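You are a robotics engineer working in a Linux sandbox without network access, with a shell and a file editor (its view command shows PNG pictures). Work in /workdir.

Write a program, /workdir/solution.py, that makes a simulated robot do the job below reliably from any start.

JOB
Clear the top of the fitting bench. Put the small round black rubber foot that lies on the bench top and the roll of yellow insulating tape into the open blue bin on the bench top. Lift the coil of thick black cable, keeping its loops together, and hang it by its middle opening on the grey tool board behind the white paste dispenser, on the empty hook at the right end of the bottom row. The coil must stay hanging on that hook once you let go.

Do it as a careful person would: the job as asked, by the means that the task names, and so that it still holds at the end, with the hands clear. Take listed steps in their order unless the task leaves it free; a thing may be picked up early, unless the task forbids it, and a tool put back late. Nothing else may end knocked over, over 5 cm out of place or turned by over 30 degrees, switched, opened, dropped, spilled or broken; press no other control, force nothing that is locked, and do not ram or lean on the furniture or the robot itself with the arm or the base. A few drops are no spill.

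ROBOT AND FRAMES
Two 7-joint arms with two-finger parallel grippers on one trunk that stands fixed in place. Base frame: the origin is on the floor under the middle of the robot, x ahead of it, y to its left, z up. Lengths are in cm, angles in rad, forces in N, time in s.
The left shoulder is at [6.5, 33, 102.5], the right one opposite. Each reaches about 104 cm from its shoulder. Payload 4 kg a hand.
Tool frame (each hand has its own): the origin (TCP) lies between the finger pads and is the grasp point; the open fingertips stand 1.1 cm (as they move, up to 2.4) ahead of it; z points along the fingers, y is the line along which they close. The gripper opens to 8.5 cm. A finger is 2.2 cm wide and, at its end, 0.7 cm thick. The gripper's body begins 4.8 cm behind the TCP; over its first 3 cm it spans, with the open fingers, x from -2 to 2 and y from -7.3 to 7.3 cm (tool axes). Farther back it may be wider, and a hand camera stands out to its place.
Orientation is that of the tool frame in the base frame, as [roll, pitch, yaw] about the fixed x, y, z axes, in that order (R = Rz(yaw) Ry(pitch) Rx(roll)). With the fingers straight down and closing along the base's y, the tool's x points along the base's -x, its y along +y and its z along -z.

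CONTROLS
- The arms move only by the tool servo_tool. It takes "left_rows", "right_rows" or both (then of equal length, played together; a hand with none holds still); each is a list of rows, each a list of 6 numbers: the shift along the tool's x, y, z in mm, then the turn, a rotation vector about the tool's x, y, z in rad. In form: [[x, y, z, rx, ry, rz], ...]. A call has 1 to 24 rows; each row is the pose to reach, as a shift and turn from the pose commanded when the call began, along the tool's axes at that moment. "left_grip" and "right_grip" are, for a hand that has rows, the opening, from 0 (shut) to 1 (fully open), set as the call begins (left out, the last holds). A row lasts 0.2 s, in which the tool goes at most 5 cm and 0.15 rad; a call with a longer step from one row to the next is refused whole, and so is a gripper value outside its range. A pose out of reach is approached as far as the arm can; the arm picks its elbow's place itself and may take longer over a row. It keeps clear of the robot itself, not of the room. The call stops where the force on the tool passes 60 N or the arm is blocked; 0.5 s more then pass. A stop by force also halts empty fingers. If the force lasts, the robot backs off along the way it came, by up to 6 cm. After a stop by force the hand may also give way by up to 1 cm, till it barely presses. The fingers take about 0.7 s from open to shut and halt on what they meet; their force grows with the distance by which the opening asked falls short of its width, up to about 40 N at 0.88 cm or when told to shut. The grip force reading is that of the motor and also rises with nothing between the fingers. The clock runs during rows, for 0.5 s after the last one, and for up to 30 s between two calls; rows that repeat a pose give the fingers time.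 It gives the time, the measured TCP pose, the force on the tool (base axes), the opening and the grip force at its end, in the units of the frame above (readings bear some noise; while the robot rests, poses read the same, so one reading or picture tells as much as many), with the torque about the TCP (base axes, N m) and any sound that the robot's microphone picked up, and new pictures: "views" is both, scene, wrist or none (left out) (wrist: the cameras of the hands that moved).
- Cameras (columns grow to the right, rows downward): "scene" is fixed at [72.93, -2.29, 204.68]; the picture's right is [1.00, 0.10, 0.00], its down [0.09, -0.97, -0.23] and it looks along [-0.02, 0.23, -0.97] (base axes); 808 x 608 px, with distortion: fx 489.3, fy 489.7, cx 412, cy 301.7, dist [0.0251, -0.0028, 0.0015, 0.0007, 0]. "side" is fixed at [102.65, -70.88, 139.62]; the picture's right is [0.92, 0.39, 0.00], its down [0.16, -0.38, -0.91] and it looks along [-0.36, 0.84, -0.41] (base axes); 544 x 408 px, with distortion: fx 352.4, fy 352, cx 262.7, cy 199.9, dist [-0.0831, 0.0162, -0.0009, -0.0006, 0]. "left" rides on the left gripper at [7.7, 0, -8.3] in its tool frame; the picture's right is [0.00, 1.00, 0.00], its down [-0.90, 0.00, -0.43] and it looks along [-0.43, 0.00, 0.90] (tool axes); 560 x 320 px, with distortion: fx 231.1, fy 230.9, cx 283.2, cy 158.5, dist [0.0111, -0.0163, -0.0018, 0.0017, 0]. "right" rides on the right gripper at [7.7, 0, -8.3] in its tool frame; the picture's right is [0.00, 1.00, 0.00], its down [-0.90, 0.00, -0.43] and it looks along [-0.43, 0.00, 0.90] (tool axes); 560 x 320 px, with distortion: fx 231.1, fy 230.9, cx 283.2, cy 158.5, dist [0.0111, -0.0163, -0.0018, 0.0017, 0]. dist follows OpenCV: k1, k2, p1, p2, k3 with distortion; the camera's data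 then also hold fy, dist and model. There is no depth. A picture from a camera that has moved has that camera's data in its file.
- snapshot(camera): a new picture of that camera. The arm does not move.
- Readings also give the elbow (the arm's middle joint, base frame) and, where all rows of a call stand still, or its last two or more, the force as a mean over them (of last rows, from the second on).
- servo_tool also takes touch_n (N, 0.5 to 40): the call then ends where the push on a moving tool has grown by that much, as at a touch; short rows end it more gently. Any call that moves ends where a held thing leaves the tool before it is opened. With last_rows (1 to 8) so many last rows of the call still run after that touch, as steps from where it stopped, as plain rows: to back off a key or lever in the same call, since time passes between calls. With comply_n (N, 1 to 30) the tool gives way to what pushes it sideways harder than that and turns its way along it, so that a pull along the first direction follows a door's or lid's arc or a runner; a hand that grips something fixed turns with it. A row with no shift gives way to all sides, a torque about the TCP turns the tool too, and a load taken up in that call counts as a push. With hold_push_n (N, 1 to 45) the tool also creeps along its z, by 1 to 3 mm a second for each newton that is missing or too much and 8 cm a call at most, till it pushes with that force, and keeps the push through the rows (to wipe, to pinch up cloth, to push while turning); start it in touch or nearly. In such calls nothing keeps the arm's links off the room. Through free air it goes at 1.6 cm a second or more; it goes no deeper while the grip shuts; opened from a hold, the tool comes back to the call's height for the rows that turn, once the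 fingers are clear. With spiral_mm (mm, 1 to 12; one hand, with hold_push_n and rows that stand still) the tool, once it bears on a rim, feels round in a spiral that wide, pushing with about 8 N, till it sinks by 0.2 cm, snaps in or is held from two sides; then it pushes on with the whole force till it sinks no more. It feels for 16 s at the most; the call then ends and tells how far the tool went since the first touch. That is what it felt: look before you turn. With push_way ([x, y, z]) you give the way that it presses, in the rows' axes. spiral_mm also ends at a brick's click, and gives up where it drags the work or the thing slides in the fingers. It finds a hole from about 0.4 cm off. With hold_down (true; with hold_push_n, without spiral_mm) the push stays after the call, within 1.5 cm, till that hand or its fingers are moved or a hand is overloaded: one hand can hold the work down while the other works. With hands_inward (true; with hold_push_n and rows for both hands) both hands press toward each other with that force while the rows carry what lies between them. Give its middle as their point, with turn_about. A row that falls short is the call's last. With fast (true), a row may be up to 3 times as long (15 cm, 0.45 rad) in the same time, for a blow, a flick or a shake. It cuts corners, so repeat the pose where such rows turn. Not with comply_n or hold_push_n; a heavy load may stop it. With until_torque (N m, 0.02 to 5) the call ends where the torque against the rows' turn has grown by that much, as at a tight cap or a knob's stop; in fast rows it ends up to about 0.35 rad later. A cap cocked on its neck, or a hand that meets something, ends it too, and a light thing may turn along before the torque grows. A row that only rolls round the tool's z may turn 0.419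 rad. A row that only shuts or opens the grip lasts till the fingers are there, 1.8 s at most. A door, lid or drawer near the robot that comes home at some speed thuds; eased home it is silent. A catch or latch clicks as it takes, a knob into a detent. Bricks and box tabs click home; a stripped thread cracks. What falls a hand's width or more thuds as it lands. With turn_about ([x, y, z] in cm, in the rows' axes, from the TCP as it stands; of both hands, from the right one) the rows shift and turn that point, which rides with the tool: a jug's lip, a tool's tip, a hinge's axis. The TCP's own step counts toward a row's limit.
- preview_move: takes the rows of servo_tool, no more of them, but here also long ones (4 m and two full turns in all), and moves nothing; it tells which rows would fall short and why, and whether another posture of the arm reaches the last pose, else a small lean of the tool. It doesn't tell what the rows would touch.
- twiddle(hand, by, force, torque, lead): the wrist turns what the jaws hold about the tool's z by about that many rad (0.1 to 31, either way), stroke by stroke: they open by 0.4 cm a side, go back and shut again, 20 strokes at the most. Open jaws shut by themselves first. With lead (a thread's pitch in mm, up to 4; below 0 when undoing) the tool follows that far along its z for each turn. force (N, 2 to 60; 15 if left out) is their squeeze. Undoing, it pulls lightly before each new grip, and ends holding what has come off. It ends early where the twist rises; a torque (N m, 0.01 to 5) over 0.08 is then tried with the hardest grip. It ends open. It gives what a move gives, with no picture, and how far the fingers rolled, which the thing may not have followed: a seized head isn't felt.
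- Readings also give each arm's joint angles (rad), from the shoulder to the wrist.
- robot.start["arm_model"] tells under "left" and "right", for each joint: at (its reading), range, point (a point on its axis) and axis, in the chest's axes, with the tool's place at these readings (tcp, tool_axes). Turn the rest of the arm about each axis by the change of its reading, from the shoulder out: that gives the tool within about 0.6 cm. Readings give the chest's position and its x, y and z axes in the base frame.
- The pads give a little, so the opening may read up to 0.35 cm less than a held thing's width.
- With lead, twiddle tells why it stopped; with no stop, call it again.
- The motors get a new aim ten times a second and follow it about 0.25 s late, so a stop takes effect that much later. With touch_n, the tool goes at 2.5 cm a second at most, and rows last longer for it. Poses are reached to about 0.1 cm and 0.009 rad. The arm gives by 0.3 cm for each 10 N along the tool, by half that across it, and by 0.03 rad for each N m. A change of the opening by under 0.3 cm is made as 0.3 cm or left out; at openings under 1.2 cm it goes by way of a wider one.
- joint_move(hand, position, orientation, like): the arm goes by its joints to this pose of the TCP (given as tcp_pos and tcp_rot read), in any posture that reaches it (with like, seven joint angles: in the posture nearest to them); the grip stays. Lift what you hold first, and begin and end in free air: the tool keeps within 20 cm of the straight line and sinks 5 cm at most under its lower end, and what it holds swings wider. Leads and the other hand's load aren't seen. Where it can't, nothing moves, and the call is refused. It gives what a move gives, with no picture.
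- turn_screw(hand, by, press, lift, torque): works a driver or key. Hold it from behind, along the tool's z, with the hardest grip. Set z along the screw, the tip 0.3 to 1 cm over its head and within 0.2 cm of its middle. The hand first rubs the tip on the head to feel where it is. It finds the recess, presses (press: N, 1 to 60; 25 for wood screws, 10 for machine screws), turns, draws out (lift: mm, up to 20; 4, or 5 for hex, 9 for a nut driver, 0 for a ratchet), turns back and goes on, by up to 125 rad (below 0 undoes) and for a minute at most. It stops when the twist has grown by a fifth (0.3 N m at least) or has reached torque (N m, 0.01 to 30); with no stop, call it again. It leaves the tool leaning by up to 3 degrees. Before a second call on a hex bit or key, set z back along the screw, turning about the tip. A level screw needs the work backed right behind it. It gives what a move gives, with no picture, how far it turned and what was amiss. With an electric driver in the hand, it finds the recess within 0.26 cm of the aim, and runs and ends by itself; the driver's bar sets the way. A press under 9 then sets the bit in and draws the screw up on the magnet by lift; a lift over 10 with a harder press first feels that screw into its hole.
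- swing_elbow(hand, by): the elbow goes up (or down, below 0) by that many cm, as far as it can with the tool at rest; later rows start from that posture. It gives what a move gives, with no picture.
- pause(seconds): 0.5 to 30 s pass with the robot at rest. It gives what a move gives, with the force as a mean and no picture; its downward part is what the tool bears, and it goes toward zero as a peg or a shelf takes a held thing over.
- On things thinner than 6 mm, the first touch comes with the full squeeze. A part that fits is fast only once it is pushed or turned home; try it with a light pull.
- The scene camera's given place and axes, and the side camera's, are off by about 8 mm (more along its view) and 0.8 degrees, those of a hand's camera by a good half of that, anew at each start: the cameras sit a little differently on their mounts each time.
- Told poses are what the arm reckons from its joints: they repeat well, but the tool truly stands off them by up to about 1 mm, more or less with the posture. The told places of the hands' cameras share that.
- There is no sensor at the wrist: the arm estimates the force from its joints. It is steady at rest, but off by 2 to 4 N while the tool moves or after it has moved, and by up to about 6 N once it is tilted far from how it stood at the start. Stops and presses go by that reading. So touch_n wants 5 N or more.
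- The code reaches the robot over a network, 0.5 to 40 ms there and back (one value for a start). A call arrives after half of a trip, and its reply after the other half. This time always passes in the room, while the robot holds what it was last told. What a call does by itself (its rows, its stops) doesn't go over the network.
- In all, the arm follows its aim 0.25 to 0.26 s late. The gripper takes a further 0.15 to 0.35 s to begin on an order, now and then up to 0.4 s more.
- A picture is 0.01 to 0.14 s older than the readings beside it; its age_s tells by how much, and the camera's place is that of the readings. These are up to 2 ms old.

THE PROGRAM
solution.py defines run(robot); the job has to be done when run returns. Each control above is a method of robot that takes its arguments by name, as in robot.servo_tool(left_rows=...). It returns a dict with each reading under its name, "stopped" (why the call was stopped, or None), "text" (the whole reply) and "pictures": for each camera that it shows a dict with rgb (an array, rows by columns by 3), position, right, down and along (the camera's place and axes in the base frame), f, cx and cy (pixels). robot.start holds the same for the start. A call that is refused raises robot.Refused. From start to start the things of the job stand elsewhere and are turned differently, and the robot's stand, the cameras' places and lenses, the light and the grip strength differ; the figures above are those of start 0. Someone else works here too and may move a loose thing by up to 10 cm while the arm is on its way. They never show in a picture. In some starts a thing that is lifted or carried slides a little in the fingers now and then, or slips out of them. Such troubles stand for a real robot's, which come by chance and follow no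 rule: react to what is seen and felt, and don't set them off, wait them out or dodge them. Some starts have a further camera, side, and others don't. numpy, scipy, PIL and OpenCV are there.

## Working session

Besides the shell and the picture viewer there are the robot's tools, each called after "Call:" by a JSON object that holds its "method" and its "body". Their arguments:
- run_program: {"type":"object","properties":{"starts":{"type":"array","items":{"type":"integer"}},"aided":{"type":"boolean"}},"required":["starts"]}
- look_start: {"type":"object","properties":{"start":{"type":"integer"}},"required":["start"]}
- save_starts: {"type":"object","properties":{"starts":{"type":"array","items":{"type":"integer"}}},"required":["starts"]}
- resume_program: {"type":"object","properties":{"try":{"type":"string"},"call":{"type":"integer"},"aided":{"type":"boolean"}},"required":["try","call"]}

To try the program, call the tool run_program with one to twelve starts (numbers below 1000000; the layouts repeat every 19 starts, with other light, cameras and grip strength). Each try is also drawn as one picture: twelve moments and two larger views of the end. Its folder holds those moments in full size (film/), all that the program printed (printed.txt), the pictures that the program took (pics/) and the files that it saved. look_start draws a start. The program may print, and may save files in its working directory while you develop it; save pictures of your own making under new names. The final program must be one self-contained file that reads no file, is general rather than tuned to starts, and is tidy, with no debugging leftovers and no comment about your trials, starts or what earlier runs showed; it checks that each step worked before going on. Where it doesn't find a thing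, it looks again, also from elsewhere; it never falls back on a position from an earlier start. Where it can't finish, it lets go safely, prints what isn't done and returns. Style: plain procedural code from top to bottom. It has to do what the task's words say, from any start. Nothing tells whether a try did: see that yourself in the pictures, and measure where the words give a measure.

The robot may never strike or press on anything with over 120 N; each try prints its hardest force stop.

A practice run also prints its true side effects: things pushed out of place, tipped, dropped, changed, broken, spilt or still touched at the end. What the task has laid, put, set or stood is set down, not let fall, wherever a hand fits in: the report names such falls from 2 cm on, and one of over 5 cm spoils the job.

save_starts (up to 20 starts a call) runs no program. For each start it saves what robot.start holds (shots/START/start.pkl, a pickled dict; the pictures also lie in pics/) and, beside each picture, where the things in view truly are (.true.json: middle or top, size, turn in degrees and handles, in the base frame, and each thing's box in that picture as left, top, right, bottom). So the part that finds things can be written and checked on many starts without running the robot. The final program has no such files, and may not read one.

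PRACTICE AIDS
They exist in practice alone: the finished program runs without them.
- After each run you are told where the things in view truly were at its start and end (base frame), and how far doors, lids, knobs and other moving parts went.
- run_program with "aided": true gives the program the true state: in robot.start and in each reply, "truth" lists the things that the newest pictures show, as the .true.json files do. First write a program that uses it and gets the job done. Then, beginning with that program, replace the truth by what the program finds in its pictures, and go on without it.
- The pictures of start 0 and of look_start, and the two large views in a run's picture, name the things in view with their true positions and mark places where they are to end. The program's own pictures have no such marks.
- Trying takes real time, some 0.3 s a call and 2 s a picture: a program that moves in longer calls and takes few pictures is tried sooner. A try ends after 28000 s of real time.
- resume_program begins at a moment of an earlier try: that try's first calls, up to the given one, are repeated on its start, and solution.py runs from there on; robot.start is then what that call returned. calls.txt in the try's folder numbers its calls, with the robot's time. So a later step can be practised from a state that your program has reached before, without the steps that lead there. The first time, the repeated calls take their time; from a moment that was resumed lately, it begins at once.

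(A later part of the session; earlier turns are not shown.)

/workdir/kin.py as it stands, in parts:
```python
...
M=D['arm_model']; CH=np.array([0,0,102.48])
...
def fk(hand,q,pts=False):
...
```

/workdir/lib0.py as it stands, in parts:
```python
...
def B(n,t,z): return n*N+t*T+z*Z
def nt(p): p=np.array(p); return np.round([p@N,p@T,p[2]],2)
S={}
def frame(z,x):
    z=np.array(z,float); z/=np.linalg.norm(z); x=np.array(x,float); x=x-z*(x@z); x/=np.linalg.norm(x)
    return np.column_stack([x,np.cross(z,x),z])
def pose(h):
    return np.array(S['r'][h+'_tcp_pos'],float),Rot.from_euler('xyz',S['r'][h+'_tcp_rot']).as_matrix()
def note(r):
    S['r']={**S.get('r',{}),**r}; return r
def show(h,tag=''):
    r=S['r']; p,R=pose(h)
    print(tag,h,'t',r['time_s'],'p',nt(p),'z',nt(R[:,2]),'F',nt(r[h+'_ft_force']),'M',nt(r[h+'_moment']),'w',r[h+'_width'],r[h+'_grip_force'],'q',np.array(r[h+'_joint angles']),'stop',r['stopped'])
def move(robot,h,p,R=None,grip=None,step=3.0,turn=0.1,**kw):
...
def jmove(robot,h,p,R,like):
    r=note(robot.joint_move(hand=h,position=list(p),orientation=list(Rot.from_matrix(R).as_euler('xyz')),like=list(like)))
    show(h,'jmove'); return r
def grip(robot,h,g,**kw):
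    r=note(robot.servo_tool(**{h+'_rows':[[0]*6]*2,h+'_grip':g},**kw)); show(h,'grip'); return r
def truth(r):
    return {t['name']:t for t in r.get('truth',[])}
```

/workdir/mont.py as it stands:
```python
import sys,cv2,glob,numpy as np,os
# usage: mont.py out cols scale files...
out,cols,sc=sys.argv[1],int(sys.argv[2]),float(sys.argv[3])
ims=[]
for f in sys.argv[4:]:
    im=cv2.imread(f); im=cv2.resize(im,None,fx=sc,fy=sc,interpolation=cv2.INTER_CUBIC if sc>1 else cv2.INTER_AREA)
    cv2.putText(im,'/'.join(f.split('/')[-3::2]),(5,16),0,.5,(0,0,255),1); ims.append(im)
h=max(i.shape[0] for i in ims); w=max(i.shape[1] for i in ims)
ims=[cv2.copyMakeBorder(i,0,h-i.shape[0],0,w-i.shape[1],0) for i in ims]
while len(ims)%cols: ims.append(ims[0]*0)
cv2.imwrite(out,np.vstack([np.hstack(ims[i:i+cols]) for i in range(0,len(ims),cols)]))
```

Call:
{"method": "run_program", "body": {"starts": [0], "aided": true}}

```text
start 0: the program ran to its end; ended at 63 s after 27 calls; force stops 0; side effects: none; picture: runs/005_start0/film.png
truly, at the start (base frame, cm): rubber foot middle [62.9, 13.0, 78.8], turned 26.0 degrees; parts bin middle [95.6, -9.1, 82.8], turned 45.0 degrees; insulating tape middle [70.1, 4.3, 78.9], turned 135.0 degrees; tied cable coil middle [51.2, 35.6, 81.2], turned 135.0 degrees; bottom right middle tool board hook top [98.2, 70.7, 117.7], turned -45.0 degrees; paste dispenser lever middle [57.2, 57.2, 116.5], turned to -0.0 degrees (shut 0.0, open 70.0); paste dispenser ram middle [52.7, 59.8, 100.0], slid to -0.0 (shut 0.0, open 6.0)
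truly, at the end (base frame, cm): rubber foot middle [62.9, 13.0, 78.8], turned 26.0 degrees; parts bin middle [95.6, -9.1, 82.8], turned 45.0 degrees; insulating tape middle [70.1, 4.3, 78.9], turned 135.0 degrees; tied cable coil middle [51.2, 35.6, 81.2], turned 135.0 degrees; bottom right middle tool board hook top [98.2, 70.7, 117.7], turned -45.0 degrees; electric screwdriver middle [79.2, 8.5, 79.7], turned -45.0 degrees; screwdriver bit middle [85.4, 2.3, 79.7], turned to 0.0 degrees (shut 0.0, open 360.0); driver cord middle [81.7, 27.8, 78.6]; driver controller power switch middle [103.2, 29.6, 84.1], turned to -0.0 degrees (shut 0.0, open 60.0); driver controller torque dial middle [97.1, 35.6, 82.0], turned to 0.0 degrees (shut 0.0, open 240.0); driver controller middle [105.7, 39.2, 84.1], turned -45.0 degrees; power module middle [104.6, -24.1, 80.9], turned -45.0 degrees
truly, parts that move: paste dispenser lever turns from 0 (shut) to 70 (open) degrees: -0 at the start, -0 to -0 on the way, -0 at the end; paste dispenser ram slides from 0 (shut) to 60 (open) mm: -0 at the start, -0 to -0 on the way, -0 at the end; screwdriver bit turns from 0 (shut) to 360 (open) degrees: 0 at the start, 0 to 0 on the way, 0 at the end; driver controller power switch turns from 0 (shut) to 60 (open) degrees: -0 at the start, -0 to -0 on the way, -0 at the end; driver controller torque dial turns from 0 (shut) to 240 (open) degrees: 0 at the start, 0 to 0 on the way, 0 at the end
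y as much as was asked; the commanded pose now lies on the row's line, as far along as the tool got
pause left t 42.4 p [72.97 51.97 80.4 ] z [ 0.26  0.66 -0.7 ] F [ 0.14  1.41 -1.7 ] M [-0.09  0.15  0.26] w 3.01 0.1 q [ 0.08  1.12 -0.15  1.1  -0.49  0.19  0.76] stop None
move left t 44.0 p [72.99 52.04 91.98] z [ 0.26  0.65 -0.71] F [ 0.28  0.14 -0.2 ] M [-0.25  0.13  0.19] w 3.01 0.1 q [ 0.15  0.96  0.01  1.03 -0.46  0.43  0.6 ] stop None
move left t 44.9 p [73.08 51.98 91.97] z [ 0.26  0.65 -0.71] F [ 2.05 -0.07 -0.3 ] M [-0.25  0.02 -0.14] w 6.21 0.1 q [ 0.15  0.96  0.01  1.03 -0.46  0.43  0.6 ] stop None
move left t 46.2 p [73.01 52.09 83.96] z [ 0.26  0.66 -0.7 ] F [-0.28  1.7  -1.  ] M [-0.04  0.21  0.2 ] w 6.21 0.0 q [ 0.1   1.06 -0.1   1.09 -0.47  0.25  0.7 ] stop None
lean 45 0.73
move left t 50.5 p [73.04 51.98 80.04] z [ 0.26  0.66 -0.7 ] F [-1.41 -0.28 -0.6 ] M [-0.21  0.47  0.29] w 6.24 0.6 q [ 0.08  1.13 -0.16  1.1  -0.46  0.18  0.73] stop stopped in row 19 (left hand): the force on the tool changed by as much as was asked; the commanded pose now lies on the row's line, as far along as the tool got
pause left t 51.6 p [73.04 51.98 80.04] z [ 0.26  0.66 -0.7 ] F [-1.34 -0.35 -0.8 ] M [-0.21  0.46  0.29] w 6.24 0.0 q [ 0.08  1.13 -0.16  1.1  -0.46  0.18  0.73] stop None
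move left t 53.1 p [72.93 52.03 92.  ] z [ 0.26  0.65 -0.71] F [-0.99  1.7  -2.3 ] M [-0.23  0.38  0.34] w 6.21 0.0 q [ 0.15  0.96 -0.01  1.03 -0.43  0.42  0.58] stop None
move left t 54.0 p [73.03 52.1  92.01] z [ 0.26  0.65 -0.71] F [-2.9  1.2 -2.3] M [-0.25  0.54  0.5 ] w 8.51 0.0 q [ 0.15  0.96 -0.01  1.03 -0.43  0.43  0.58] stop None
move left t 55.3 p [73.03 52.03 83.94] z [ 0.26  0.66 -0.7 ] F [-2.33  1.34 -1.3 ] M [-0.13  0.52  0.43] w 8.51 0.1 q [ 0.1   1.07 -0.12  1.09 -0.44  0.25  0.68] stop None
lean 45 1.0
move left t 60.1 p [73.02 51.97 79.54] z [ 0.26  0.66 -0.7 ] F [-2.19  0.92  1.1 ] M [-0.03  0.57  0.37] w 8.51 0.4 q [ 0.07  1.14 -0.17  1.09 -0.43  0.17  0.71] stop stopped in row 21 (left hand): the force on the tool changed by as much as was asked; the commanded pose now lies on the row's line, as far along as the tool got
pause left t 61.1 p [73.   52.   79.54] z [ 0.26  0.66 -0.7 ] F [-2.12  0.99  0.6 ] M [-0.05  0.56  0.38] w 8.51 0.3 q [ 0.07  1.14 -0.17  1.09 -0.43  0.17  0.71] stop None
move left t 62.9 p [72.96 52.06 92.01] z [ 0.26  0.65 -0.71] F [-1.91  1.06 -0.7 ] M [0.01 0.55 0.25] w 8.51 0.1 q [ 0.14  0.96 -0.02  1.03 -0.41  0.41  0.56] stop None
```

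```bash
cd /workdir; grep -A2 lean runs/005_start0/printed.txt | cut -c1-330
```

```text
lean 70 0.35
move left t 21.1 p [72.94 52.02 80.01] z [ 0.35  0.87 -0.35] F [-0.85  1.27 -0.6 ] M [-0.2   0.27  0.43] w 3.01 0.0 q [-0.32  1.45 -0.91  1.35  0.07 -0.49  0.95] stop stopped in row 20 (left hand): the force on the tool changed by as much as was asked; the commanded pose now lies on the row's line, as far along as the tool got
pause left t 22.1 p [72.96 52.06 80.08] z [ 0.35  0.87 -0.35] F [-0.64  3.46  2.  ] M [0.03 0.31 0.41] w 3.01 0.0 q [-0.32  1.46 -0.92  1.35  0.09 -0.49  0.95] stop None
--
lean 60 0.35
move left t 31.9 p [73.01 51.95 80.1 ] z [ 0.32  0.81 -0.5 ] F [-1.34  0.35  2.9 ] M [0.08 0.35 0.35] w 3.01 0.1 q [-0.22  1.29 -0.72  1.29 -0.21 -0.3   0.98] stop stopped in row 19 (left hand): the force on the tool changed by as much as was asked; the commanded pose now lies on the row's line, as far along as the tool got
pause left t 33.0 p [72.99 51.97 80.11] z [ 0.32  0.81 -0.5 ] F [-1.34  0.64  2.5 ] M [0.08 0.35 0.37] w 3.01 0.0 q [-0.22  1.29 -0.72  1.29 -0.21 -0.3   0.98] stop None
--
lean 45 0.35
move left t 41.4 p [73.07 52.05 80.41] z [ 0.26  0.66 -0.7 ] F [ 0.49  2.19 -0.7 ] M [0.04 0.15 0.31] w 3.01 0.0 q [ 0.09  1.12 -0.14  1.09 -0.49  0.19  0.76] stop stopped in row 18 (left hand): the force on the tool changed by as much as was asked; the commanded pose now lies on the row's line, as far along as the tool got
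pause left t 42.4 p [72.97 51.97 80.4 ] z [ 0.26  0.66 -0.7 ] F [ 0.14  1.41 -1.7 ] M [-0.09  0.15  0.26] w 3.01 0.1 q [ 0.08  1.12 -0.15  1.1  -0.49  0.19  0.76] stop None
--
lean 45 0.73
move left t 50.5 p [73.04 51.98 80.04] z [ 0.26  0.66 -0.7 ] F [-1.41 -0.28 -0.6 ] M [-0.21  0.47  0.29] w 6.24 0.6 q [ 0.08  1.13 -0.16  1.1  -0.46  0.18  0.73] stop stopped in row 19 (left hand): the force on the tool changed by as much as was asked; the commanded pose now lies on the row's line, as far along as the tool got
pause left t 51.6 p [73.04 51.98 80.04] z [ 0.26  0.66 -0.7 ] F [-1.34 -0.35 -0.8 ] M [-0.21  0.46  0.29] w 6.24 0.0 q [ 0.08  1.13 -0.16  1.1  -0.46  0.18  0.73] stop None
--
lean 45 1.0
move left t 60.1 p [73.02 51.97 79.54] z [ 0.26  0.66 -0.7 ] F [-2.19  0.92  1.1 ] M [-0.03  0.57  0.37] w 8.51 0.4 q [ 0.07  1.14 -0.17  1.09 -0.43  0.17  0.71] stop stopped in row 21 (left hand): the force on the tool changed by as much as was asked; the commanded pose now lies on the row's line, as far along as the tool got
pause left t 61.1 p [73.   52.   79.54] z [ 0.26  0.66 -0.7 ] F [-2.12  0.99  0.6 ] M [-0.05  0.56  0.38] w 8.51 0.3 q [ 0.07  1.14 -0.17  1.09 -0.43  0.17  0.71] stop None
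```

```bash
cd /workdir; cat > ex4.py <<'E'
def rz(a): return Rot.from_rotvec(a*Z).as_matrix()
def rim(th,a=10.4,b=8.7):
    d=np.array([np.cos(th),np.sin(th),0]); r=1/np.hypot(d[0]/a,d[1]/b); p=r*d
    n=np.array([p[0]/a/a,p[1]/b/b,0]); return p,n/np.linalg.norm(n)
def rep(r,tag):
    c=truth(r).get('tied cable coil'); p,R=pose('left')
    if c: print('   COIL',tag,'world',nt(c['centre']),'inhand',R.T@(np.array(c['centre'])-p),'yaw',c['yaw'],'tilt',c['tilt'],c['foot_top_z'])
    else: print('   COIL',tag,'unseen')
def run(robot):
    note(robot.start); tr=truth(robot.start)
    hook=np.array(tr['bottom right middle tool board hook']['top']); hn,ht,hz=nt(hook)
    r=jmove(robot,'right',B(25,55,118),frame(-Z+.6*N,N),[0.3,0.3,0,1.3,0,1.,0.5])
    r=jmove(robot,'left',B(58,5,120),frame(-Z+.4*N,N),[0.3,0.3,0.4,1.3,0,1.3,-.7])
    move(robot,'left',B(66,8,122),frame(N,Z),views='wrist')
    move(robot,'left',B(80,ht+2,118),frame(N+.1*Z,Z))
    move(robot,'left',B(104,ht+4,114),frame(N+.1*Z,Z),views='wrist')
    move(robot,'left',B(104,ht-5,114),frame(N+.1*Z,Z),views='wrist')
    move(robot,'left',B(85,ht,118),frame(N,Z))
    r=move(robot,'left',B(62,ht-3,108),frame(-Z+.4*N,N),views='both')
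    for k in range(2):
        c=truth(r)['tied cable coil']; C=np.array(c['centre']); Rc=rz(np.radians(c['yaw']))
        opts=[]
        for th in (230,50):
            p,n=rim(np.radians(th)); g=C+Rc@p; y=-Rc@n; x=np.cross(y,-Z)
            a=np.arctan2(np.cross(N+T,x)[2],(N+T)@x)
            lever=B(80,ht-19.4,0); cl=np.linalg.norm((g-lever)[:2])
            opts.append((abs(a)+(10 if cl<16 else 0),th,g,x,a))
        _,th,g,x,a=min(opts,key=lambda o:o[0]); g[2]=80.5
        print('grasp',th,np.degrees(a),nt(g))
        R=frame(-Z,x)
        r=move(robot,'left',g+(22 if k==0 else 10)*Z,R,grip=0.85,views='wrist'); rep(r,'above')
    r=move(robot,'left',g,R,touch_n=8,views='wrist'); rep(r,'down')
    grip(robot,'left',0); r=grip(robot,'left',0,views='wrist'); rep(r,'gripped')
    p,R=pose('left'); inR=R.T@Rc; inp=R.T@(np.array(truth(r)['tied cable coil']['centre'])-p)
    r=move(robot,'left',g+12*Z,R,step=2,views='wrist'); rep(r,'lifted')
    R1=frame(-Z,N+T)
    r=move(robot,'left',B(64,ht,96)-R1@inp,R1,step=2,turn=.08,views='wrist'); rep(r,'turned')
    ph,_=rim(np.radians(th-50),8.6,6.9); up=ph/np.linalg.norm(ph)
    Rh=np.column_stack([Z,np.cross(-N,Z),-N])@np.column_stack([up,np.cross(Z,up),Z]).T
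    R2=Rh@inR.T
    def at(n,dt,dz): return B(n,ht+dt,hz+dz)-Rh@ph-R2@inp
    r=move(robot,'left',at(88,5,4),R2,step=2,turn=.08,views='both'); rep(r,'upright')
    r=move(robot,'left',at(104,4,4),R2,step=2,views='wrist'); rep(r,'near')
    r=move(robot,'left',at(111,0,4),R2,step=2,views='wrist'); rep(r,'front')
    r=move(robot,'left',at(120,0,4),R2,step=0.6,touch_n=8,views='wrist'); rep(r,'board')
    note(robot.pause(seconds=0.5)); show('left','pause')
    p,_=pose('left')
    r=move(robot,'left',p-0.2*N-5*Z,R2,step=0.3,touch_n=8,views='wrist'); rep(r,'lowered')
    note(robot.pause(seconds=0.5)); show('left','pause')
    w=S['r']['left_width']
    r=grip(robot,'left',(w+.6)/8.5); r=grip(robot,'left',(w+2)/8.5,views='wrist'); rep(r,'open')
    p,R=pose('left')
    r=move(robot,'left',p-8*N,R,step=1,views='wrist'); rep(r,'back')
    r=move(robot,'left',B(98,ht,118),frame(N,Z),views='both'); rep(r,'look')
    r=move(robot,'left',B(70,ht+3,118),frame(N-.3*Z,Z),views='both'); rep(r,'end')
E
cat lib0.py ex4.py > solution.py
```

```text
(no output)
```

Call:
{"method": "run_program", "body": {"starts": [0], "aided": true}}

```text
start 0: the program ran to its end; ended at 77 s after 27 calls; force stops 0; side effects: none; picture: runs/006_start0/film.png
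truly, at the start (base frame, cm): rubber foot middle [62.9, 13.0, 78.8], turned 26.0 degrees; parts bin middle [95.6, -9.1, 82.8], turned 45.0 degrees; insulating tape middle [70.1, 4.3, 78.9], turned 135.0 degrees; tied cable coil middle [51.2, 35.6, 81.2], turned 135.0 degrees; bottom right middle tool board hook top [98.2, 70.7, 117.7], turned -45.0 degrees; paste dispenser lever middle [57.2, 57.2, 116.5], turned to -0.0 degrees (shut 0.0, open 70.0); paste dispenser ram middle [52.7, 59.8, 100.0], slid to -0.0 (shut 0.0, open 6.0)
truly, at the end (base frame, cm): rubber foot middle [62.9, 13.0, 78.8], turned 26.0 degrees; parts bin middle [95.6, -9.1, 82.8], turned 45.0 degrees; insulating tape middle [70.1, 4.3, 78.9], turned 135.0 degrees; tied cable coil middle [92.2, 63.3, 90.1], turned -9.0 degrees; bottom right middle tool board hook top [98.2, 70.7, 117.7], turned -45.0 degrees; paste dispenser lever middle [57.2, 57.2, 116.5], turned to -0.0 degrees (shut 0.0, open 70.0); paste dispenser ram middle [52.7, 59.8, 100.0], slid to -0.0 (shut 0.0, open 6.0); driver cord middle [81.7, 27.8, 78.6]
truly, parts that move: paste dispenser lever turns from 0 (shut) to 70 (open) degrees: -0 at the start, -0 to -0 on the way, -0 at the end; paste dispenser ram slides from 0 (shut) to 60 (open) mm: -0 at the start, -0 to -0 on the way, -0 at the end; driver controller torque dial turns from 0 (shut) to 240 (open) degrees: 0 at the start, 0 to 0 on the way, 0 at the end; driver controller power switch turns from 0 (shut) to 60 (open) degrees: -0 at the start, -0 to -0 on the way, -0 at the end; screwdriver bit turns from 0 (shut) to 360 (open) degrees: 0 at the start, 0 to 0 on the way, 0 at the end
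01  92.4 ] inhand [-0.28  9.24 -0.1 ] yaw -114.0 tilt 83 [79.5, 105.3]
move left t 62.5 p [112.71  12.92  96.54] z [ 0.98 -0.02 -0.19] F [-0.42  0.85 -9.  ] M [0.29 0.8  0.48] w 3.44 39.0 q [-0.06  1.15  0.45  1.07  1.99  0.45 -1.86] stop stopped in row 1 (left hand): the arm was blocked; the commanded pose is now the measured one
   COIL board world [111.51  19.87  90.6 ] inhand [-0.    9.22 -0.16] yaw -110.0 tilt 83 [77.6, 103.6]
pause left t 63.5 p [112.68  12.88  96.53] z [ 0.98 -0.02 -0.19] F [-0.   -0.14 -9.2 ] M [0.33 0.67 0.37] w 3.44 39.6 q [-0.06  1.15  0.45  1.07  1.99  0.45 -1.87] stop None
move left t 64.7 p [112.59  12.69  96.48] z [ 0.98 -0.01 -0.18] F [-3.25 -1.84 -2.8 ] M [ 0.62 -0.11  0.31] w 3.44 38.6 q [-0.06  1.15  0.44  1.09  2.04  0.47 -1.92] stop stopped in row 3 (left hand): the force on the tool changed by as much as was asked; the commanded pose now lies on the row's line, as far along as the tool got
   COIL lowered world [111.37  19.73  90.6 ] inhand [-0.02  9.25 -0.26] yaw -104.0 tilt 84 [77.5, 103.7]
pause left t 65.7 p [112.59  12.74  96.49] z [ 0.98 -0.01 -0.18] F [-3.25 -2.4  -3.4 ] M [ 0.71 -0.13  0.3 ] w 3.44 39.0 q [-0.06  1.15  0.44  1.09  2.04  0.47 -1.91] stop None
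grip left t 67.4 p [112.54  12.8   96.7 ] z [ 0.98 -0.01 -0.18] F [-2.33  2.9   0.1 ] M [-0.23  0.22  0.5 ] w 4.08 1.3 q [-0.06  1.15  0.44  1.09  2.04  0.47 -1.92] stop None
grip left t 68.8 p [112.59  12.83  96.71] z [ 0.98 -0.01 -0.18] F [-3.61  2.33  2.  ] M [-0.26  0.15  0.36] w 5.52 1.0 q [-0.06  1.15  0.44  1.09  2.05  0.46 -1.92] stop None
   COIL open world [110.66  20.44  90.3 ] inhand [-0.15 10.1  -0.82] yaw -139.0 tilt 87 [78.0, 102.5]
move left t 71.4 p [104.62  12.94  96.49] z [ 0.98 -0.02 -0.18] F [-0.64  0.49  1.2 ] M [-0.02 -0.13  0.27] w 5.47 0.0 q [ 0.04  1.03  0.39  1.4   2.18  0.64 -2.09] stop None
   COIL back world [109.96  20.44  90.1 ] inhand [0.84 9.25 6.25] yaw -9.0 tilt 90 [78.0, 102.2]
move left t 73.8 p [ 97.98  19.48 118.03] z [1.   0.01 0.  ] F [-0.92  0.07  0.1 ] M [-0.13  0.14  0.29] w 5.47 0.1 q [ 0.14  0.73  0.28  1.38  1.98  0.78 -2.36] stop None
   COIL look world [109.96  20.44  90.1 ] inhand [-27.95   0.88  11.93] yaw -9.0 tilt 90 [78.0, 102.2]
move left t 76.5 p [ 69.95  22.52 117.9 ] z [ 0.96 -0.01 -0.29] F [-1.06  0.49  1.1 ] M [-0.08 -0.05  0.55] w 5.47 0.1 q [ 0.54  0.38  0.07  1.67  1.41  1.16 -1.97] stop None
   COIL end world [109.96  20.44  90.1 ] inhand [-15.07  -1.81  46.33] yaw -9.0 tilt 90 [78.0, 102.2]
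```

```bash
cd /workdir; cut -c1-215 runs/006_start0/printed.txt; python3 mont.py v/b.jpg 4 0.9 $(ls runs/006_start0/pics/*_left.png | grep -v 000_)
```

```text
jmove right t 5.3 p [ 24.98  55.01 118.01] z [ 0.52  0.   -0.86] F [-1.2  -1.91  1.5 ] M [-0.11  0.14 -0.03] w 8.51 0.1 q [-0.03  0.19 -0.04  1.36 -0.38  1.21  0.83] stop None
jmove left t 16.5 p [ 58.03   4.98 120.03] z [ 0.37  0.   -0.93] F [-1.84  0.14  0.  ] M [-0.12  0.3   0.06] w 8.51 0.0 q [ 0.46 -0.02  0.34  1.46  0.3   1.47 -0.9 ] stop None
move left t 19.6 p [ 65.97   8.03 121.96] z [1. 0. 0.] F [-1.34  2.05  1.9 ] M [-0.18 -0.11  0.65] w 8.51 0.0 q [ 0.55  0.14  0.04  2.22  1.77  1.38 -2.38] stop None
move left t 21.8 p [ 80.02  21.35 117.92] z [ 1.   -0.01  0.1 ] F [-0.99  2.26  2.  ] M [-0.33 -0.07  0.79] w 8.51 0.1 q [ 0.4   0.6   0.16  1.76  1.96  1.23 -2.47] stop None
move left t 24.3 p [104.02  23.57 114.01] z [ 1.  -0.   0.1] F [-1.41  0.14  1.9 ] M [-0.18 -0.04  0.5 ] w 8.51 0.1 q [ 0.06  0.98  0.21  1.1   2.05  0.85 -2.38] stop None
move left t 25.8 p [104.01  14.46 114.1 ] z [1.  0.  0.1] F [-2.4   0.71  1.7 ] M [-0.19 -0.11  0.47] w 8.51 0.0 q [-0.03  0.85  0.23  1.38  2.29  0.86 -2.64] stop None
move left t 27.9 p [ 85.04  19.44 118.01] z [ 1. -0.  0.] F [0.64 2.05 2.9 ] M [-0.13 -0.38  0.65] w 8.51 0.1 q [ 0.29  0.57  0.16  1.7   1.96  1.05 -2.4 ] stop None
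move left t 31.1 p [ 61.95  16.43 108.15] z [ 0.37  0.   -0.93] F [-1.77  0.21  0.8 ] M [-0.13  0.33  0.14] w 8.51 0.1 q [ 0.07  0.28 -0.19  1.48  0.4   1.2  -1.14] stop None
grasp 230 -75.42141608393307 [68.5  17.01 80.5 ]
move left t 36.2 p [ 68.48  16.96 102.42] z [-0.  0. -1.] F [-3.04 -0.64  0.6 ] M [-0.28  0.53 -0.01] w 7.23 0.1 q [-0.36  0.66 -0.62  1.1   0.36  1.48  1.13] stop None
   COIL above world [61.38 11.03 81.2 ] inhand [-1.58  9.14 21.21] yaw 135.0 tilt 0 [78.0, 84.4]
grasp 230 -75.42141608393307 [68.5  17.01 80.5 ]
move left t 37.7 p [68.52 16.91 90.49] z [-0.  0. -1.] F [-1.27  0.85 -1.  ] M [0.14 0.35 0.08] w 7.23 0.0 q [-0.37  0.75 -0.57  1.34  0.41  1.17  1.08] stop None
   COIL above world [61.38 11.03 81.2 ] inhand [-1.52  9.14  9.28] yaw 135.0 tilt 0 [78.0, 84.4]
move left t 42.5 p [68.48 16.98 80.55] z [ 0. -0. -1.] F [-2.55 -0.   -0.3 ] M [-0.08  0.45  0.05] w 7.23 0.0 q [-0.34  0.88 -0.5   1.44  0.48  0.95  1.02] stop None
   COIL down world [61.38 11.03 81.2 ] inhand [-1.52  9.14 -0.65] yaw 135.0 tilt 0 [78.0, 84.4]
grip left t 44.5 p [68.38 16.98 80.57] z [-0.   -0.01 -1.  ] F [-5.52 -1.7   0.8 ] M [-0.04  1.27 -0.05] w 4.0 38.0 q [-0.34  0.88 -0.51  1.44  0.48  0.96  1.03] stop None
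grip left t 45.4 p [68.47 16.99 80.57] z [-0.   -0.01 -1.  ] F [-2.47 -2.33  4.9 ] M [ 0.01 -0.34 -0.95] w 3.97 36.9 q [-0.34  0.88 -0.51  1.44  0.48  0.96  1.04] stop None
   COIL gripped world [61.31 11.1  81.2 ] inhand [-1.28  9.19 -0.57] yaw 136.0 tilt 0 [78.0, 84.4]
move left t 47.4 p [68.58 16.99 92.57] z [ 0.01  0.   -1.  ] F [ -1.27   0.28 -10.1 ] M [-0.46  1.04  0.02] w 3.87 39.0 q [-0.38  0.73 -0.59  1.31  0.42  1.21  1.08] stop None
   COIL lifted world [60.67 12.16 92.4 ] inhand [-0.1   9.27  0.07] yaw 145.0 tilt 9 [87.2, 97.5]
move left t 51.5 p [71.38 13.87 95.33] z [-0.02 -0.01 -1.  ] F [ -2.97   0.57 -11.3 ] M [0.64 1.29 0.13] w 3.65 39.1 q [-0.28  0.67 -0.27  1.23  0.17  1.28  0.03] stop None
   COIL turned world [65.05 20.65 95.2 ] inhand [0.36 9.26 0.18] yaw -136.0 tilt 7 [90.2, 100.2]
move left t 56.4 p [ 88.54  17.2  118.84] z [ 1.   -0.   -0.02] F [ -2.05   0.49 -10.2 ] M [ 0.76 -0.06  0.51] w 3.47 33.1 q [ 0.39  0.57  0.45  1.68  1.93  0.83 -1.88] stop None
   COIL upright world [ 88.32  24.96 113.8 ] inhand [-0.19  9.25 -0.15] yaw -31.0 tilt 93 [99.7, 127.9]
move left t 59.6 p [104.69  16.33 119.27] z [1.   0.01 0.01] F [ -1.56   0.71 -10.9 ] M [0.65 0.17 0.61] w 3.47 33.8 q [ 0.1   0.81  0.46  1.24  1.97  0.56 -1.86] stop None
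   COIL near world [104.58  24.11 114.3 ] inhand [-0.22  9.23 -0.1 ] yaw -25.0 tilt 95 [100.1, 128.6]
move left t 61.8 p [112.65  13.16  98.5 ] z [ 0.98 -0.01 -0.18] F [ 0.    1.41 -6.2 ] M [ 0.59 -0.37  0.73] w 3.47 33.1 q [-0.06  1.12  0.44  1.07  1.96  0.44 -1.81] stop stopped in row 6 (left hand): the arm was bl
   COIL front world [111.51  20.01  92.4 ] inhand [-0.28  9.24 -0.1 ] yaw -114.0 tilt 83 [79.5, 105.3]
move left t 62.5 p [112.71  12.92  96.54] z [ 0.98 -0.02 -0.19] F [-0.42  0.85 -9.  ] M [0.29 0.8  0.48] w 3.44 39.0 q [-0.06  1.15  0.45  1.07  1.99  0.45 -1.86] stop stopped in row 1 (left hand): the arm was block
   COIL board world [111.51  19.87  90.6 ] inhand [-0.    9.22 -0.16] yaw -110.0 tilt 83 [77.6, 103.6]
pause left t 63.5 p [112.68  12.88  96.53] z [ 0.98 -0.02 -0.19] F [-0.   -0.14 -9.2 ] M [0.33 0.67 0.37] w 3.44 39.6 q [-0.06  1.15  0.45  1.07  1.99  0.45 -1.87] stop None
move left t 64.7 p [112.59  12.69  96.48] z [ 0.98 -0.01 -0.18] F [-3.25 -1.84 -2.8 ] M [ 0.62 -0.11  0.31] w 3.44 38.6 q [-0.06  1.15  0.44  1.09  2.04  0.47 -1.92] stop stopped in row 3 (left hand): the force on t
   COIL lowered world [111.37  19.73  90.6 ] inhand [-0.02  9.25 -0.26] yaw -104.0 tilt 84 [77.5, 103.7]
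pause left t 65.7 p [112.59  12.74  96.49] z [ 0.98 -0.01 -0.18] F [-3.25 -2.4  -3.4 ] M [ 0.71 -0.13  0.3 ] w 3.44 39.0 q [-0.06  1.15  0.44  1.09  2.04  0.47 -1.91] stop None
grip left t 67.4 p [112.54  12.8   96.7 ] z [ 0.98 -0.01 -0.18] F [-2.33  2.9   0.1 ] M [-0.23  0.22  0.5 ] w 4.08 1.3 q [-0.06  1.15  0.44  1.09  2.04  0.47 -1.92] stop None
grip left t 68.8 p [112.59  12.83  96.71] z [ 0.98 -0.01 -0.18] F [-3.61  2.33  2.  ] M [-0.26  0.15  0.36] w 5.52 1.0 q [-0.06  1.15  0.44  1.09  2.05  0.46 -1.92] stop None
   COIL open world [110.66  20.44  90.3 ] inhand [-0.15 10.1  -0.82] yaw -139.0 tilt 87 [78.0, 102.5]
move left t 71.4 p [104.62  12.94  96.49] z [ 0.98 -0.02 -0.18] F [-0.64  0.49  1.2 ] M [-0.02 -0.13  0.27] w 5.47 0.0 q [ 0.04  1.03  0.39  1.4   2.18  0.64 -2.09] stop None
   COIL back world [109.96  20.44  90.1 ] inhand [0.84 9.25 6.25] yaw -9.0 tilt 90 [78.0, 102.2]
move left t 73.8 p [ 97.98  19.48 118.03] z [1.   0.01 0.  ] F [-0.92  0.07  0.1 ] M [-0.13  0.14  0.29] w 5.47 0.1 q [ 0.14  0.73  0.28  1.38  1.98  0.78 -2.36] stop None
   COIL look world [109.96  20.44  90.1 ] inhand [-27.95   0.88  11.93] yaw -9.0 tilt 90 [78.0, 102.2]
move left t 76.5 p [ 69.95  22.52 117.9 ] z [ 0.96 -0.01 -0.29] F [-1.06  0.49  1.1 ] M [-0.08 -0.05  0.55] w 5.47 0.1 q [ 0.54  0.38  0.07  1.67  1.41  1.16 -1.97] stop None
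   COIL end world [109.96  20.44  90.1 ] inhand [-15.07  -1.81  46.33] yaw -9.0 tilt 90 [78.0, 102.2]
```

View /workdir/v/b.jpg

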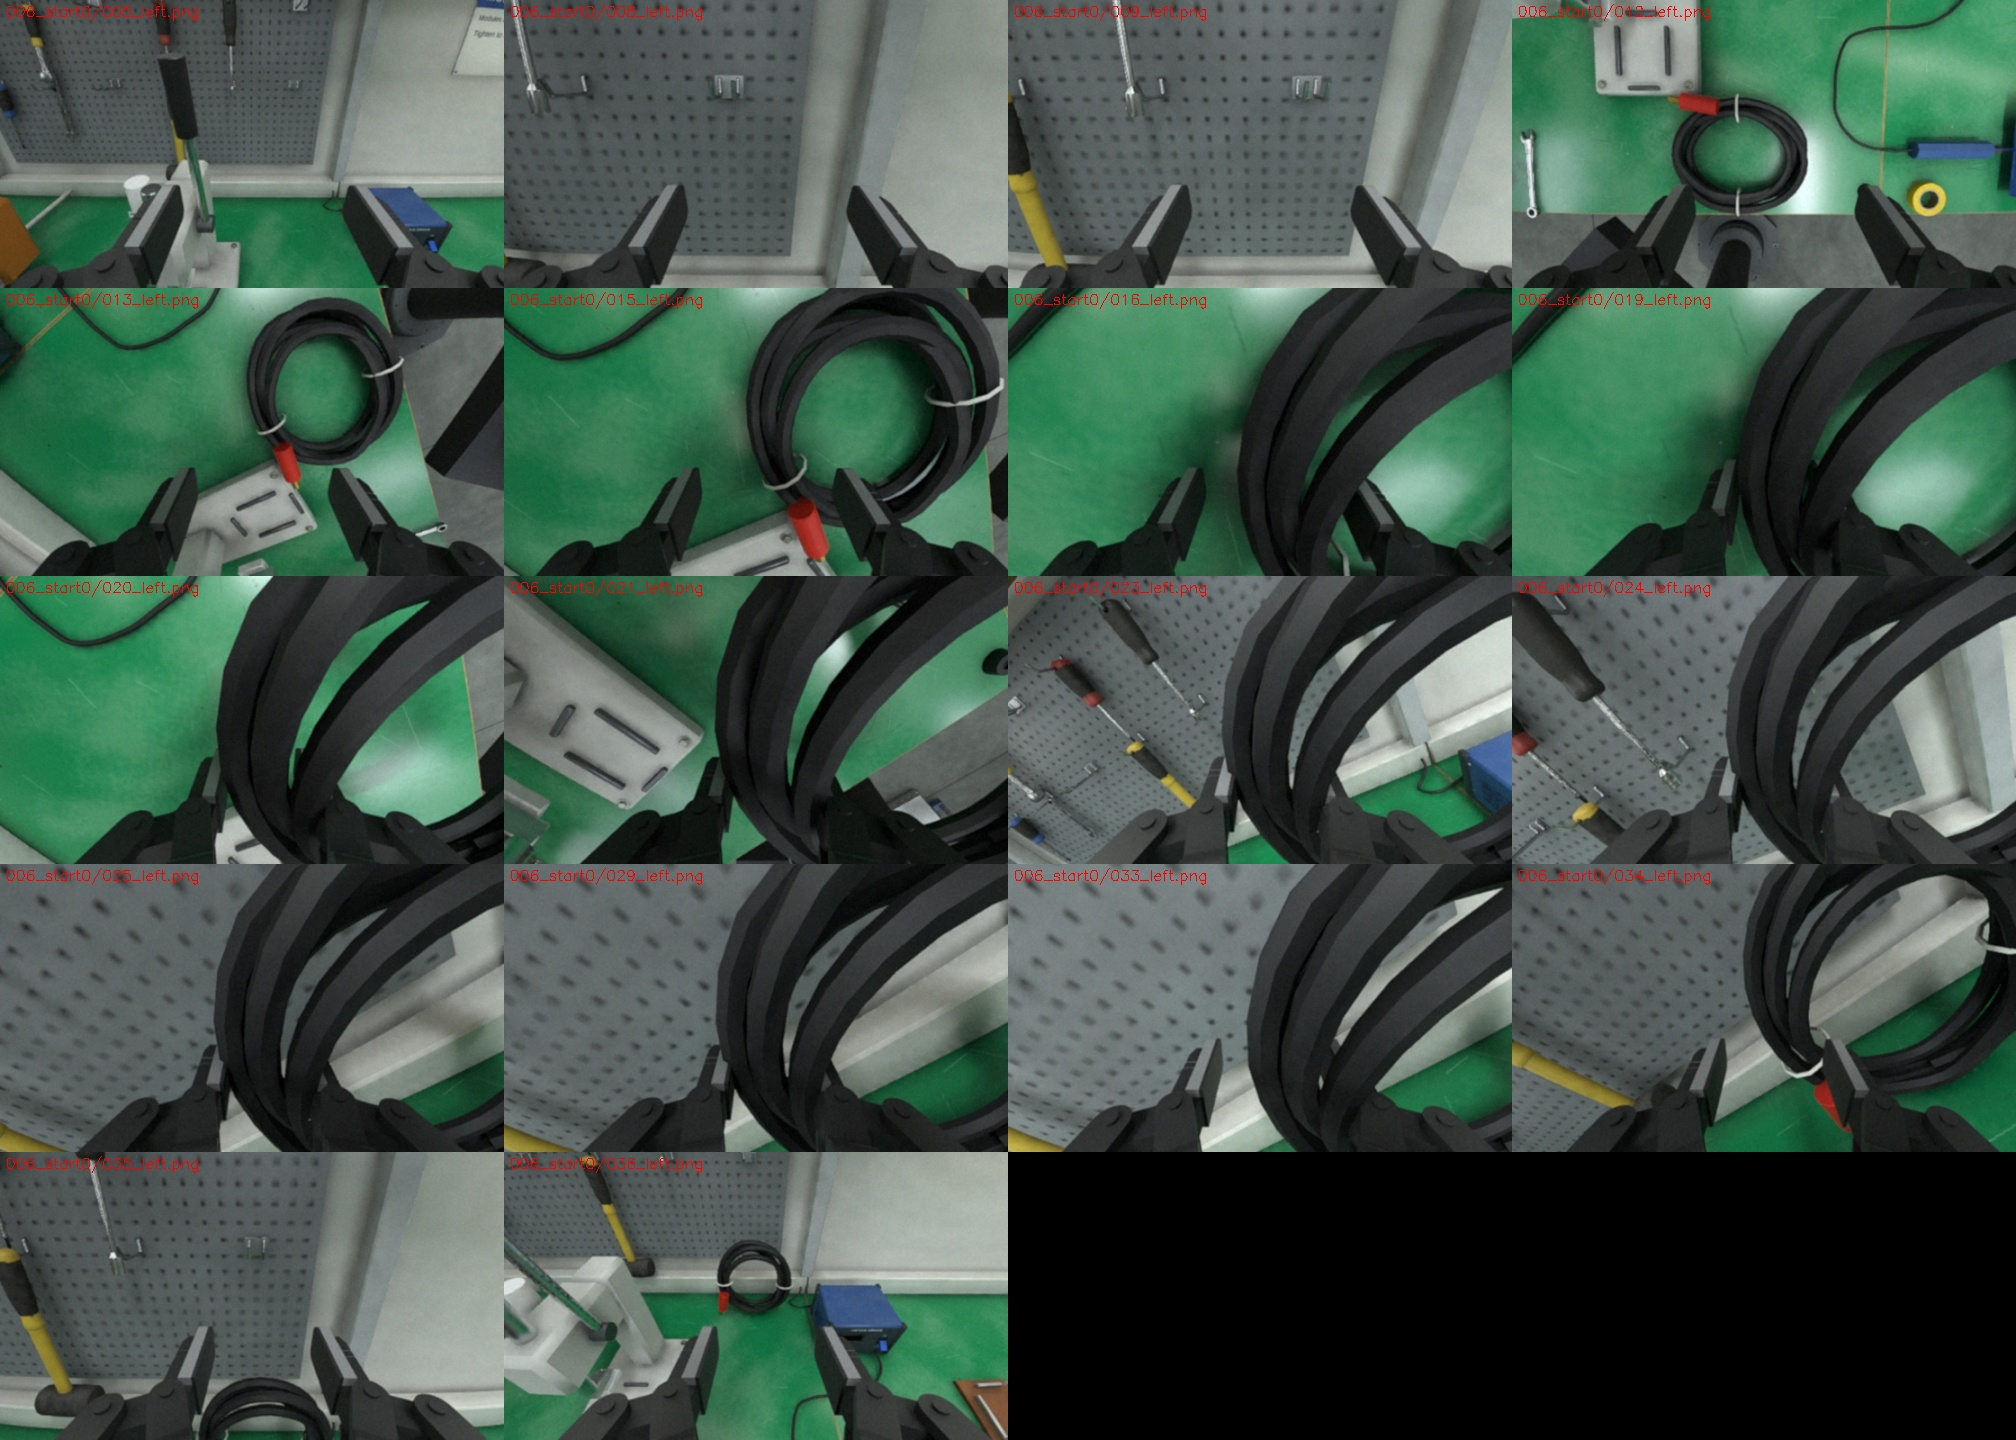

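```bash
cd /workdir; cat runs/006_start0/calls.txt | sed -n 14,22p; cat > dyn.py <<'E'
from kin import *
def torques(hand,q,load=10,com=(0,9.2,0)):
    tcp,R,P=fk(hand,q,True)
    m=M[hand]; Rr=np.eye(3); ax=[]
    for i in range(7):
        a=np.array(m['axis'][i]); a/=np.linalg.norm(a); ax.append(Rr@a); Rr=Rr@Rot.from_rotvec(a*(q[i]-m['at'][i])).as_matrix()
    u=lambda a,b:(b-a)/np.linalg.norm(b-a)
    ms=[(1,1.1636,P[1]+9.96*u(P[1],P[2])),(2,1.1636,P[2]+11.8*u(P[2],P[3])),(3,.9302,P[3]+7.55*u(P[3],P[4])),(4,.6781,P[4]+6.4*u(P[4],P[5])),(5,.6781,P[5]+4.5*R[:,2]),(6,.5006,P[5]+13.6*R[:,2]),(6,.9,P[5]+21.5*R[:,2]),(6,load/9.81,tcp+R@np.array(com))]
    return np.array([sum(np.cross((c-P[j])/100,[0,0,-9.81*mm])@ax[j] for k,mm,c in ms if k>=j) for j in range(7)])
if __name__=='__main__':
    np.set_printoptions(precision=2,suppress=True)
    for q,l in (([0.39,0.57,0.45,1.68,1.93,0.83,-1.88],10),([0.1,0.81,0.46,1.24,1.97,0.56,-1.86],10),([-0.06,.9,0.44,1.07,1.96,0.44,-1.81],10),([-0.06,1.15,0.45,1.07,1.99,0.45,-1.87],10),([0.24,1.41,1.55,0.92,0.35,0.11,-1.76],0)):
        print(nt(fk('left',q)[0]),torques('left',q,l))
    print(torques('right',[0.3,1.07,0.13,0.66,-0.15,0.69,0.06],0))
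E
python3 dyn.py
cat > ex5.py <<'E'
def run(robot):
    note(robot.start); show('left')
    p,R=pose('left')
    move(robot,'left',p-4*T,R,step=1)
    for k in range(14):
        q,_=pose('left')
        r=move(robot,'left',p-4*T+(k+1)*N,R,step=0.5)
        if r['stopped']: print(r['text']); break
E
cat lib0.py ex5.py > solution.py
```

```text
14 47.4 s servo_tool
15 51.5 s servo_tool
16 56.4 s servo_tool
17 59.6 s servo_tool
18 61.8 s servo_tool
19 62.5 s servo_tool
20 63.5 s pause
21 64.7 s servo_tool
22 65.7 s pause
[ 88.42  16.88 118.81] [ 0.   24.67 -5.34 14.03 -2.34 -4.5   0.79]
[104.61  16.81 118.95] [ 0.   32.11 -6.22 15.62 -1.46 -4.43  0.79]
[111.69  12.37 117.46] [ 0.   34.65 -5.74 16.06 -1.06 -4.28  0.78]
[112.78  12.88  97.01] [ 0.   36.18 -6.79 13.92 -0.77 -4.79  0.69]
[112.18  18.94 113.63] [ 0.   26.73 -9.4   1.67 -0.31 -0.56  0.  ]
[ 0.   28.34 -0.29 10.64  0.07  1.9  -0.  ]
```

Call:
{"method": "resume_program", "body": {"try": "006_start0", "call": 17, "aided": true}}

```text
start 0: the program ran to its end; ended at 72 s after 8 calls; force stops 0; side effects: s coil is still touched; picture: runs/007_start0/film.png
truly, at the start (base frame, cm): rubber foot middle [62.9, 13.0, 78.8], turned 26.0 degrees; parts bin middle [95.6, -9.1, 82.8], turned 45.0 degrees; insulating tape middle [70.1, 4.3, 78.9], turned 135.0 degrees; tied cable coil middle [51.2, 35.6, 81.2], turned 135.0 degrees; bottom right middle tool board hook top [98.2, 70.7, 117.7], turned -45.0 degrees; paste dispenser lever middle [57.2, 57.2, 116.5], turned to -0.0 degrees (shut 0.0, open 70.0); paste dispenser ram middle [52.7, 59.8, 100.0], slid to -0.0 (shut 0.0, open 6.0)
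truly, at the end (base frame, cm): rubber foot middle [62.9, 13.0, 78.8], turned 26.0 degrees; parts bin middle [95.6, -9.1, 82.8], turned 45.0 degrees; insulating tape middle [70.1, 4.3, 78.9], turned 135.0 degrees; tied cable coil middle [93.1, 64.6, 90.6], turned -110.0 degrees; bottom right middle tool board hook top [98.2, 70.7, 117.7], turned -45.0 degrees; mains cord middle [106.6, 54.6, 79.3]; rubber mallet middle [72.8, 95.5, 102.6], turned -136.0 degrees; nut driver middle [83.9, 81.4, 127.6], turned -120.0 degrees; driver controller middle [105.7, 39.2, 84.1], turned -45.0 degrees; paste dispenser ram middle [52.7, 59.8, 100.0], slid to -0.0 (shut 0.0, open 6.0); driver controller torque dial middle [97.1, 35.6, 82.0], turned to 0.0 degrees (shut 0.0, open 240.0); paste dispenser lever middle [57.2, 57.2, 116.5], turned to -0.0 degrees (shut 0.0, open 70.0); driver controller power switch middle [103.2, 29.6, 84.1], turned to -0.0 degrees (shut 0.0, open 60.0)
truly, parts that move: paste dispenser lever turns from 0 (shut) to 70 (open) degrees: -0 at the start, -0 to -0 on the way, -0 at the end; paste dispenser ram slides from 0 (shut) to 60 (open) mm: -0 at the start, -0 to -0 on the way, -0 at the end; driver controller torque dial turns from 0 (shut) to 240 (open) degrees: 0 at the start, 0 to 0 on the way, 0 at the end; driver controller power switch turns from 0 (shut) to 60 (open) degrees: -0 at the start, -0 to -0 on the way, -0 at the end; screwdriver bit turns from 0 (shut) to 360 (open) degrees: 0 at the start, 0 to 0 on the way, 0 at the end
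 [104.67  16.33 119.28] z [1.   0.01 0.01] F [ -1.56   0.71 -10.9 ] M [0.65 0.17 0.61] w 3.47 33.6 q [ 0.1   0.81  0.46  1.24  1.97  0.56 -1.86] stop None
move left t 61.1 p [104.6   12.35 119.21] z [1.   0.01 0.01] F [-1.06  0.78 -9.9 ] M [ 0.71 -0.05  0.49] w 3.47 32.6 q [ 0.05  0.75  0.45  1.35  2.13  0.57 -2.  ] stop None
move left t 63.3 p [105.64  12.25 119.59] z [1.   0.01 0.01] F [-0.35  1.06 -9.5 ] M [ 0.64 -0.17  0.51] w 3.47 33.3 q [ 0.04  0.76  0.45  1.31  2.12  0.55 -1.99] stop None
move left t 64.6 p [106.6   12.35 119.27] z [1.   0.01 0.01] F [-3.96 -0.42 -8.7 ] M [ 0.66 -0.17  0.31] w 3.47 33.5 q [ 0.02  0.79  0.45  1.28  2.11  0.54 -1.98] stop None
move left t 65.9 p [107.74  12.28 119.31] z [1.   0.01 0.01] F [ -0.14  -0.71 -10.2 ] M [0.61 0.   0.29] w 3.47 33.1 q [ 0.    0.81  0.45  1.23  2.09  0.52 -1.96] stop None
move left t 67.0 p [108.6   12.41 119.24] z [ 1.   -0.    0.01] F [-4.1  -0.14 -9.6 ] M [ 0.57 -0.16  0.36] w 3.47 33.3 q [-0.    0.83  0.46  1.19  2.04  0.5  -1.91] stop None
move left t 69.1 p [109.74  12.32 119.18] z [1.   0.01 0.01] F [-2.05  0.35 -9.3 ] M [ 0.65 -0.07  0.45] w 3.47 33.4 q [-0.03  0.85  0.45  1.15  2.04  0.47 -1.91] stop None
move left t 70.2 p [110.72  12.46 118.43] z [ 1.    0.01 -0.  ] F [-2.33  0.07 -6.5 ] M [ 0.69 -0.64  0.46] w 3.47 33.2 q [-0.04  0.88  0.46  1.11  2.01  0.46 -1.88] stop None
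move left t 71.6 p [112.73  13.23  96.53] z [ 0.98 -0.01 -0.19] F [-0.85 -0.85 -6.7 ] M [0.91 0.35 0.57] w 3.44 31.2 q [-0.05  1.16  0.47  1.07  2.01  0.44 -1.89] stop stopped in row 4 (left hand): the arm was blocked; the commanded pose is now the measured one
time_s: 71.6
left_tcp_pos: [89.07, 70.36, 96.53]
left_tcp_rot: [-1.85, -0.832, -0.57]
left_ft_force: [-1.2, 0.0, -6.7]
left_moment: [0.89, 0.39, 0.57]
left_width: 3.44
left_grip_force: 31.2
left_joint angles: [-0.052, 1.157, 0.466, 1.072, 2.007, 0.438, -1.888]
left_elbow: [44.6, 35.59, 119.1]
right_tcp_pos: [56.56, -21.18, 117.99]
right_tcp_rot: [3.141, -0.541, 0.785]
right_ft_force: [-1.9, -0.6, 1.7]
right_moment: [0.28, -0.24, -0.1]
right_width: 8.51
right_grip_force: 0.0
right_joint angles: [-0.026, 0.188, -0.047, 1.36, -0.384, 1.21, 0.834]
right_elbow: [13.91, -33.7, 143.8]
left joints allow a turn about the tool's z of: [6.283, -2.269]
chest position: [-0.0, 0.0, 102.48]
chest axes: [[1.0, 0.0, -0.0001], [0.0, 1.0, 0.0], [0.0001, 0.0, 1.0]]
stops so far: 1
stopped in row 4 (left hand): the arm was blocked; the commanded pose is now the measured one
```

```bash
cd /workdir; cut -c1-260 runs/007*/printed.txt
```

```text
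 left t 59.6 p [104.67  16.33 119.28] z [1.   0.01 0.01] F [ -1.56   0.71 -10.9 ] M [0.65 0.17 0.61] w 3.47 33.6 q [ 0.1   0.81  0.46  1.24  1.97  0.56 -1.86] stop None
move left t 61.1 p [104.6   12.35 119.21] z [1.   0.01 0.01] F [-1.06  0.78 -9.9 ] M [ 0.71 -0.05  0.49] w 3.47 32.6 q [ 0.05  0.75  0.45  1.35  2.13  0.57 -2.  ] stop None
move left t 63.3 p [105.64  12.25 119.59] z [1.   0.01 0.01] F [-0.35  1.06 -9.5 ] M [ 0.64 -0.17  0.51] w 3.47 33.3 q [ 0.04  0.76  0.45  1.31  2.12  0.55 -1.99] stop None
move left t 64.6 p [106.6   12.35 119.27] z [1.   0.01 0.01] F [-3.96 -0.42 -8.7 ] M [ 0.66 -0.17  0.31] w 3.47 33.5 q [ 0.02  0.79  0.45  1.28  2.11  0.54 -1.98] stop None
move left t 65.9 p [107.74  12.28 119.31] z [1.   0.01 0.01] F [ -0.14  -0.71 -10.2 ] M [0.61 0.   0.29] w 3.47 33.1 q [ 0.    0.81  0.45  1.23  2.09  0.52 -1.96] stop None
move left t 67.0 p [108.6   12.41 119.24] z [ 1.   -0.    0.01] F [-4.1  -0.14 -9.6 ] M [ 0.57 -0.16  0.36] w 3.47 33.3 q [-0.    0.83  0.46  1.19  2.04  0.5  -1.91] stop None
move left t 69.1 p [109.74  12.32 119.18] z [1.   0.01 0.01] F [-2.05  0.35 -9.3 ] M [ 0.65 -0.07  0.45] w 3.47 33.4 q [-0.03  0.85  0.45  1.15  2.04  0.47 -1.91] stop None
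move left t 70.2 p [110.72  12.46 118.43] z [ 1.    0.01 -0.  ] F [-2.33  0.07 -6.5 ] M [ 0.69 -0.64  0.46] w 3.47 33.2 q [-0.04  0.88  0.46  1.11  2.01  0.46 -1.88] stop None
move left t 71.6 p [112.73  13.23  96.53] z [ 0.98 -0.01 -0.19] F [-0.85 -0.85 -6.7 ] M [0.91 0.35 0.57] w 3.44 31.2 q [-0.05  1.16  0.47  1.07  2.01  0.44 -1.89] stop stopped in row 4 (left hand): the arm was blocked; the commanded pose is now the measured on
time_s: 71.6
left_tcp_pos: [89.07, 70.36, 96.53]
left_tcp_rot: [-1.85, -0.832, -0.57]
left_ft_force: [-1.2, 0.0, -6.7]
left_moment: [0.89, 0.39, 0.57]
left_width: 3.44
left_grip_force: 31.2
left_joint angles: [-0.052, 1.157, 0.466, 1.072, 2.007, 0.438, -1.888]
left_elbow: [44.6, 35.59, 119.1]
right_tcp_pos: [56.56, -21.18, 117.99]
right_tcp_rot: [3.141, -0.541, 0.785]
right_ft_force: [-1.9, -0.6, 1.7]
right_moment: [0.28, -0.24, -0.1]
right_width: 8.51
right_grip_force: 0.0
right_joint angles: [-0.026, 0.188, -0.047, 1.36, -0.384, 1.21, 0.834]
right_elbow: [13.91, -33.7, 143.8]
left joints allow a turn about the tool's z of: [6.283, -2.269]
chest position: [-0.0, 0.0, 102.48]
chest axes: [[1.0, 0.0, -0.0001], [0.0, 1.0, 0.0], [0.0001, 0.0, 1.0]]
stops so far: 1
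stopped in row 4 (left hand): the arm was blocked; the commanded pose is now the measured one
```

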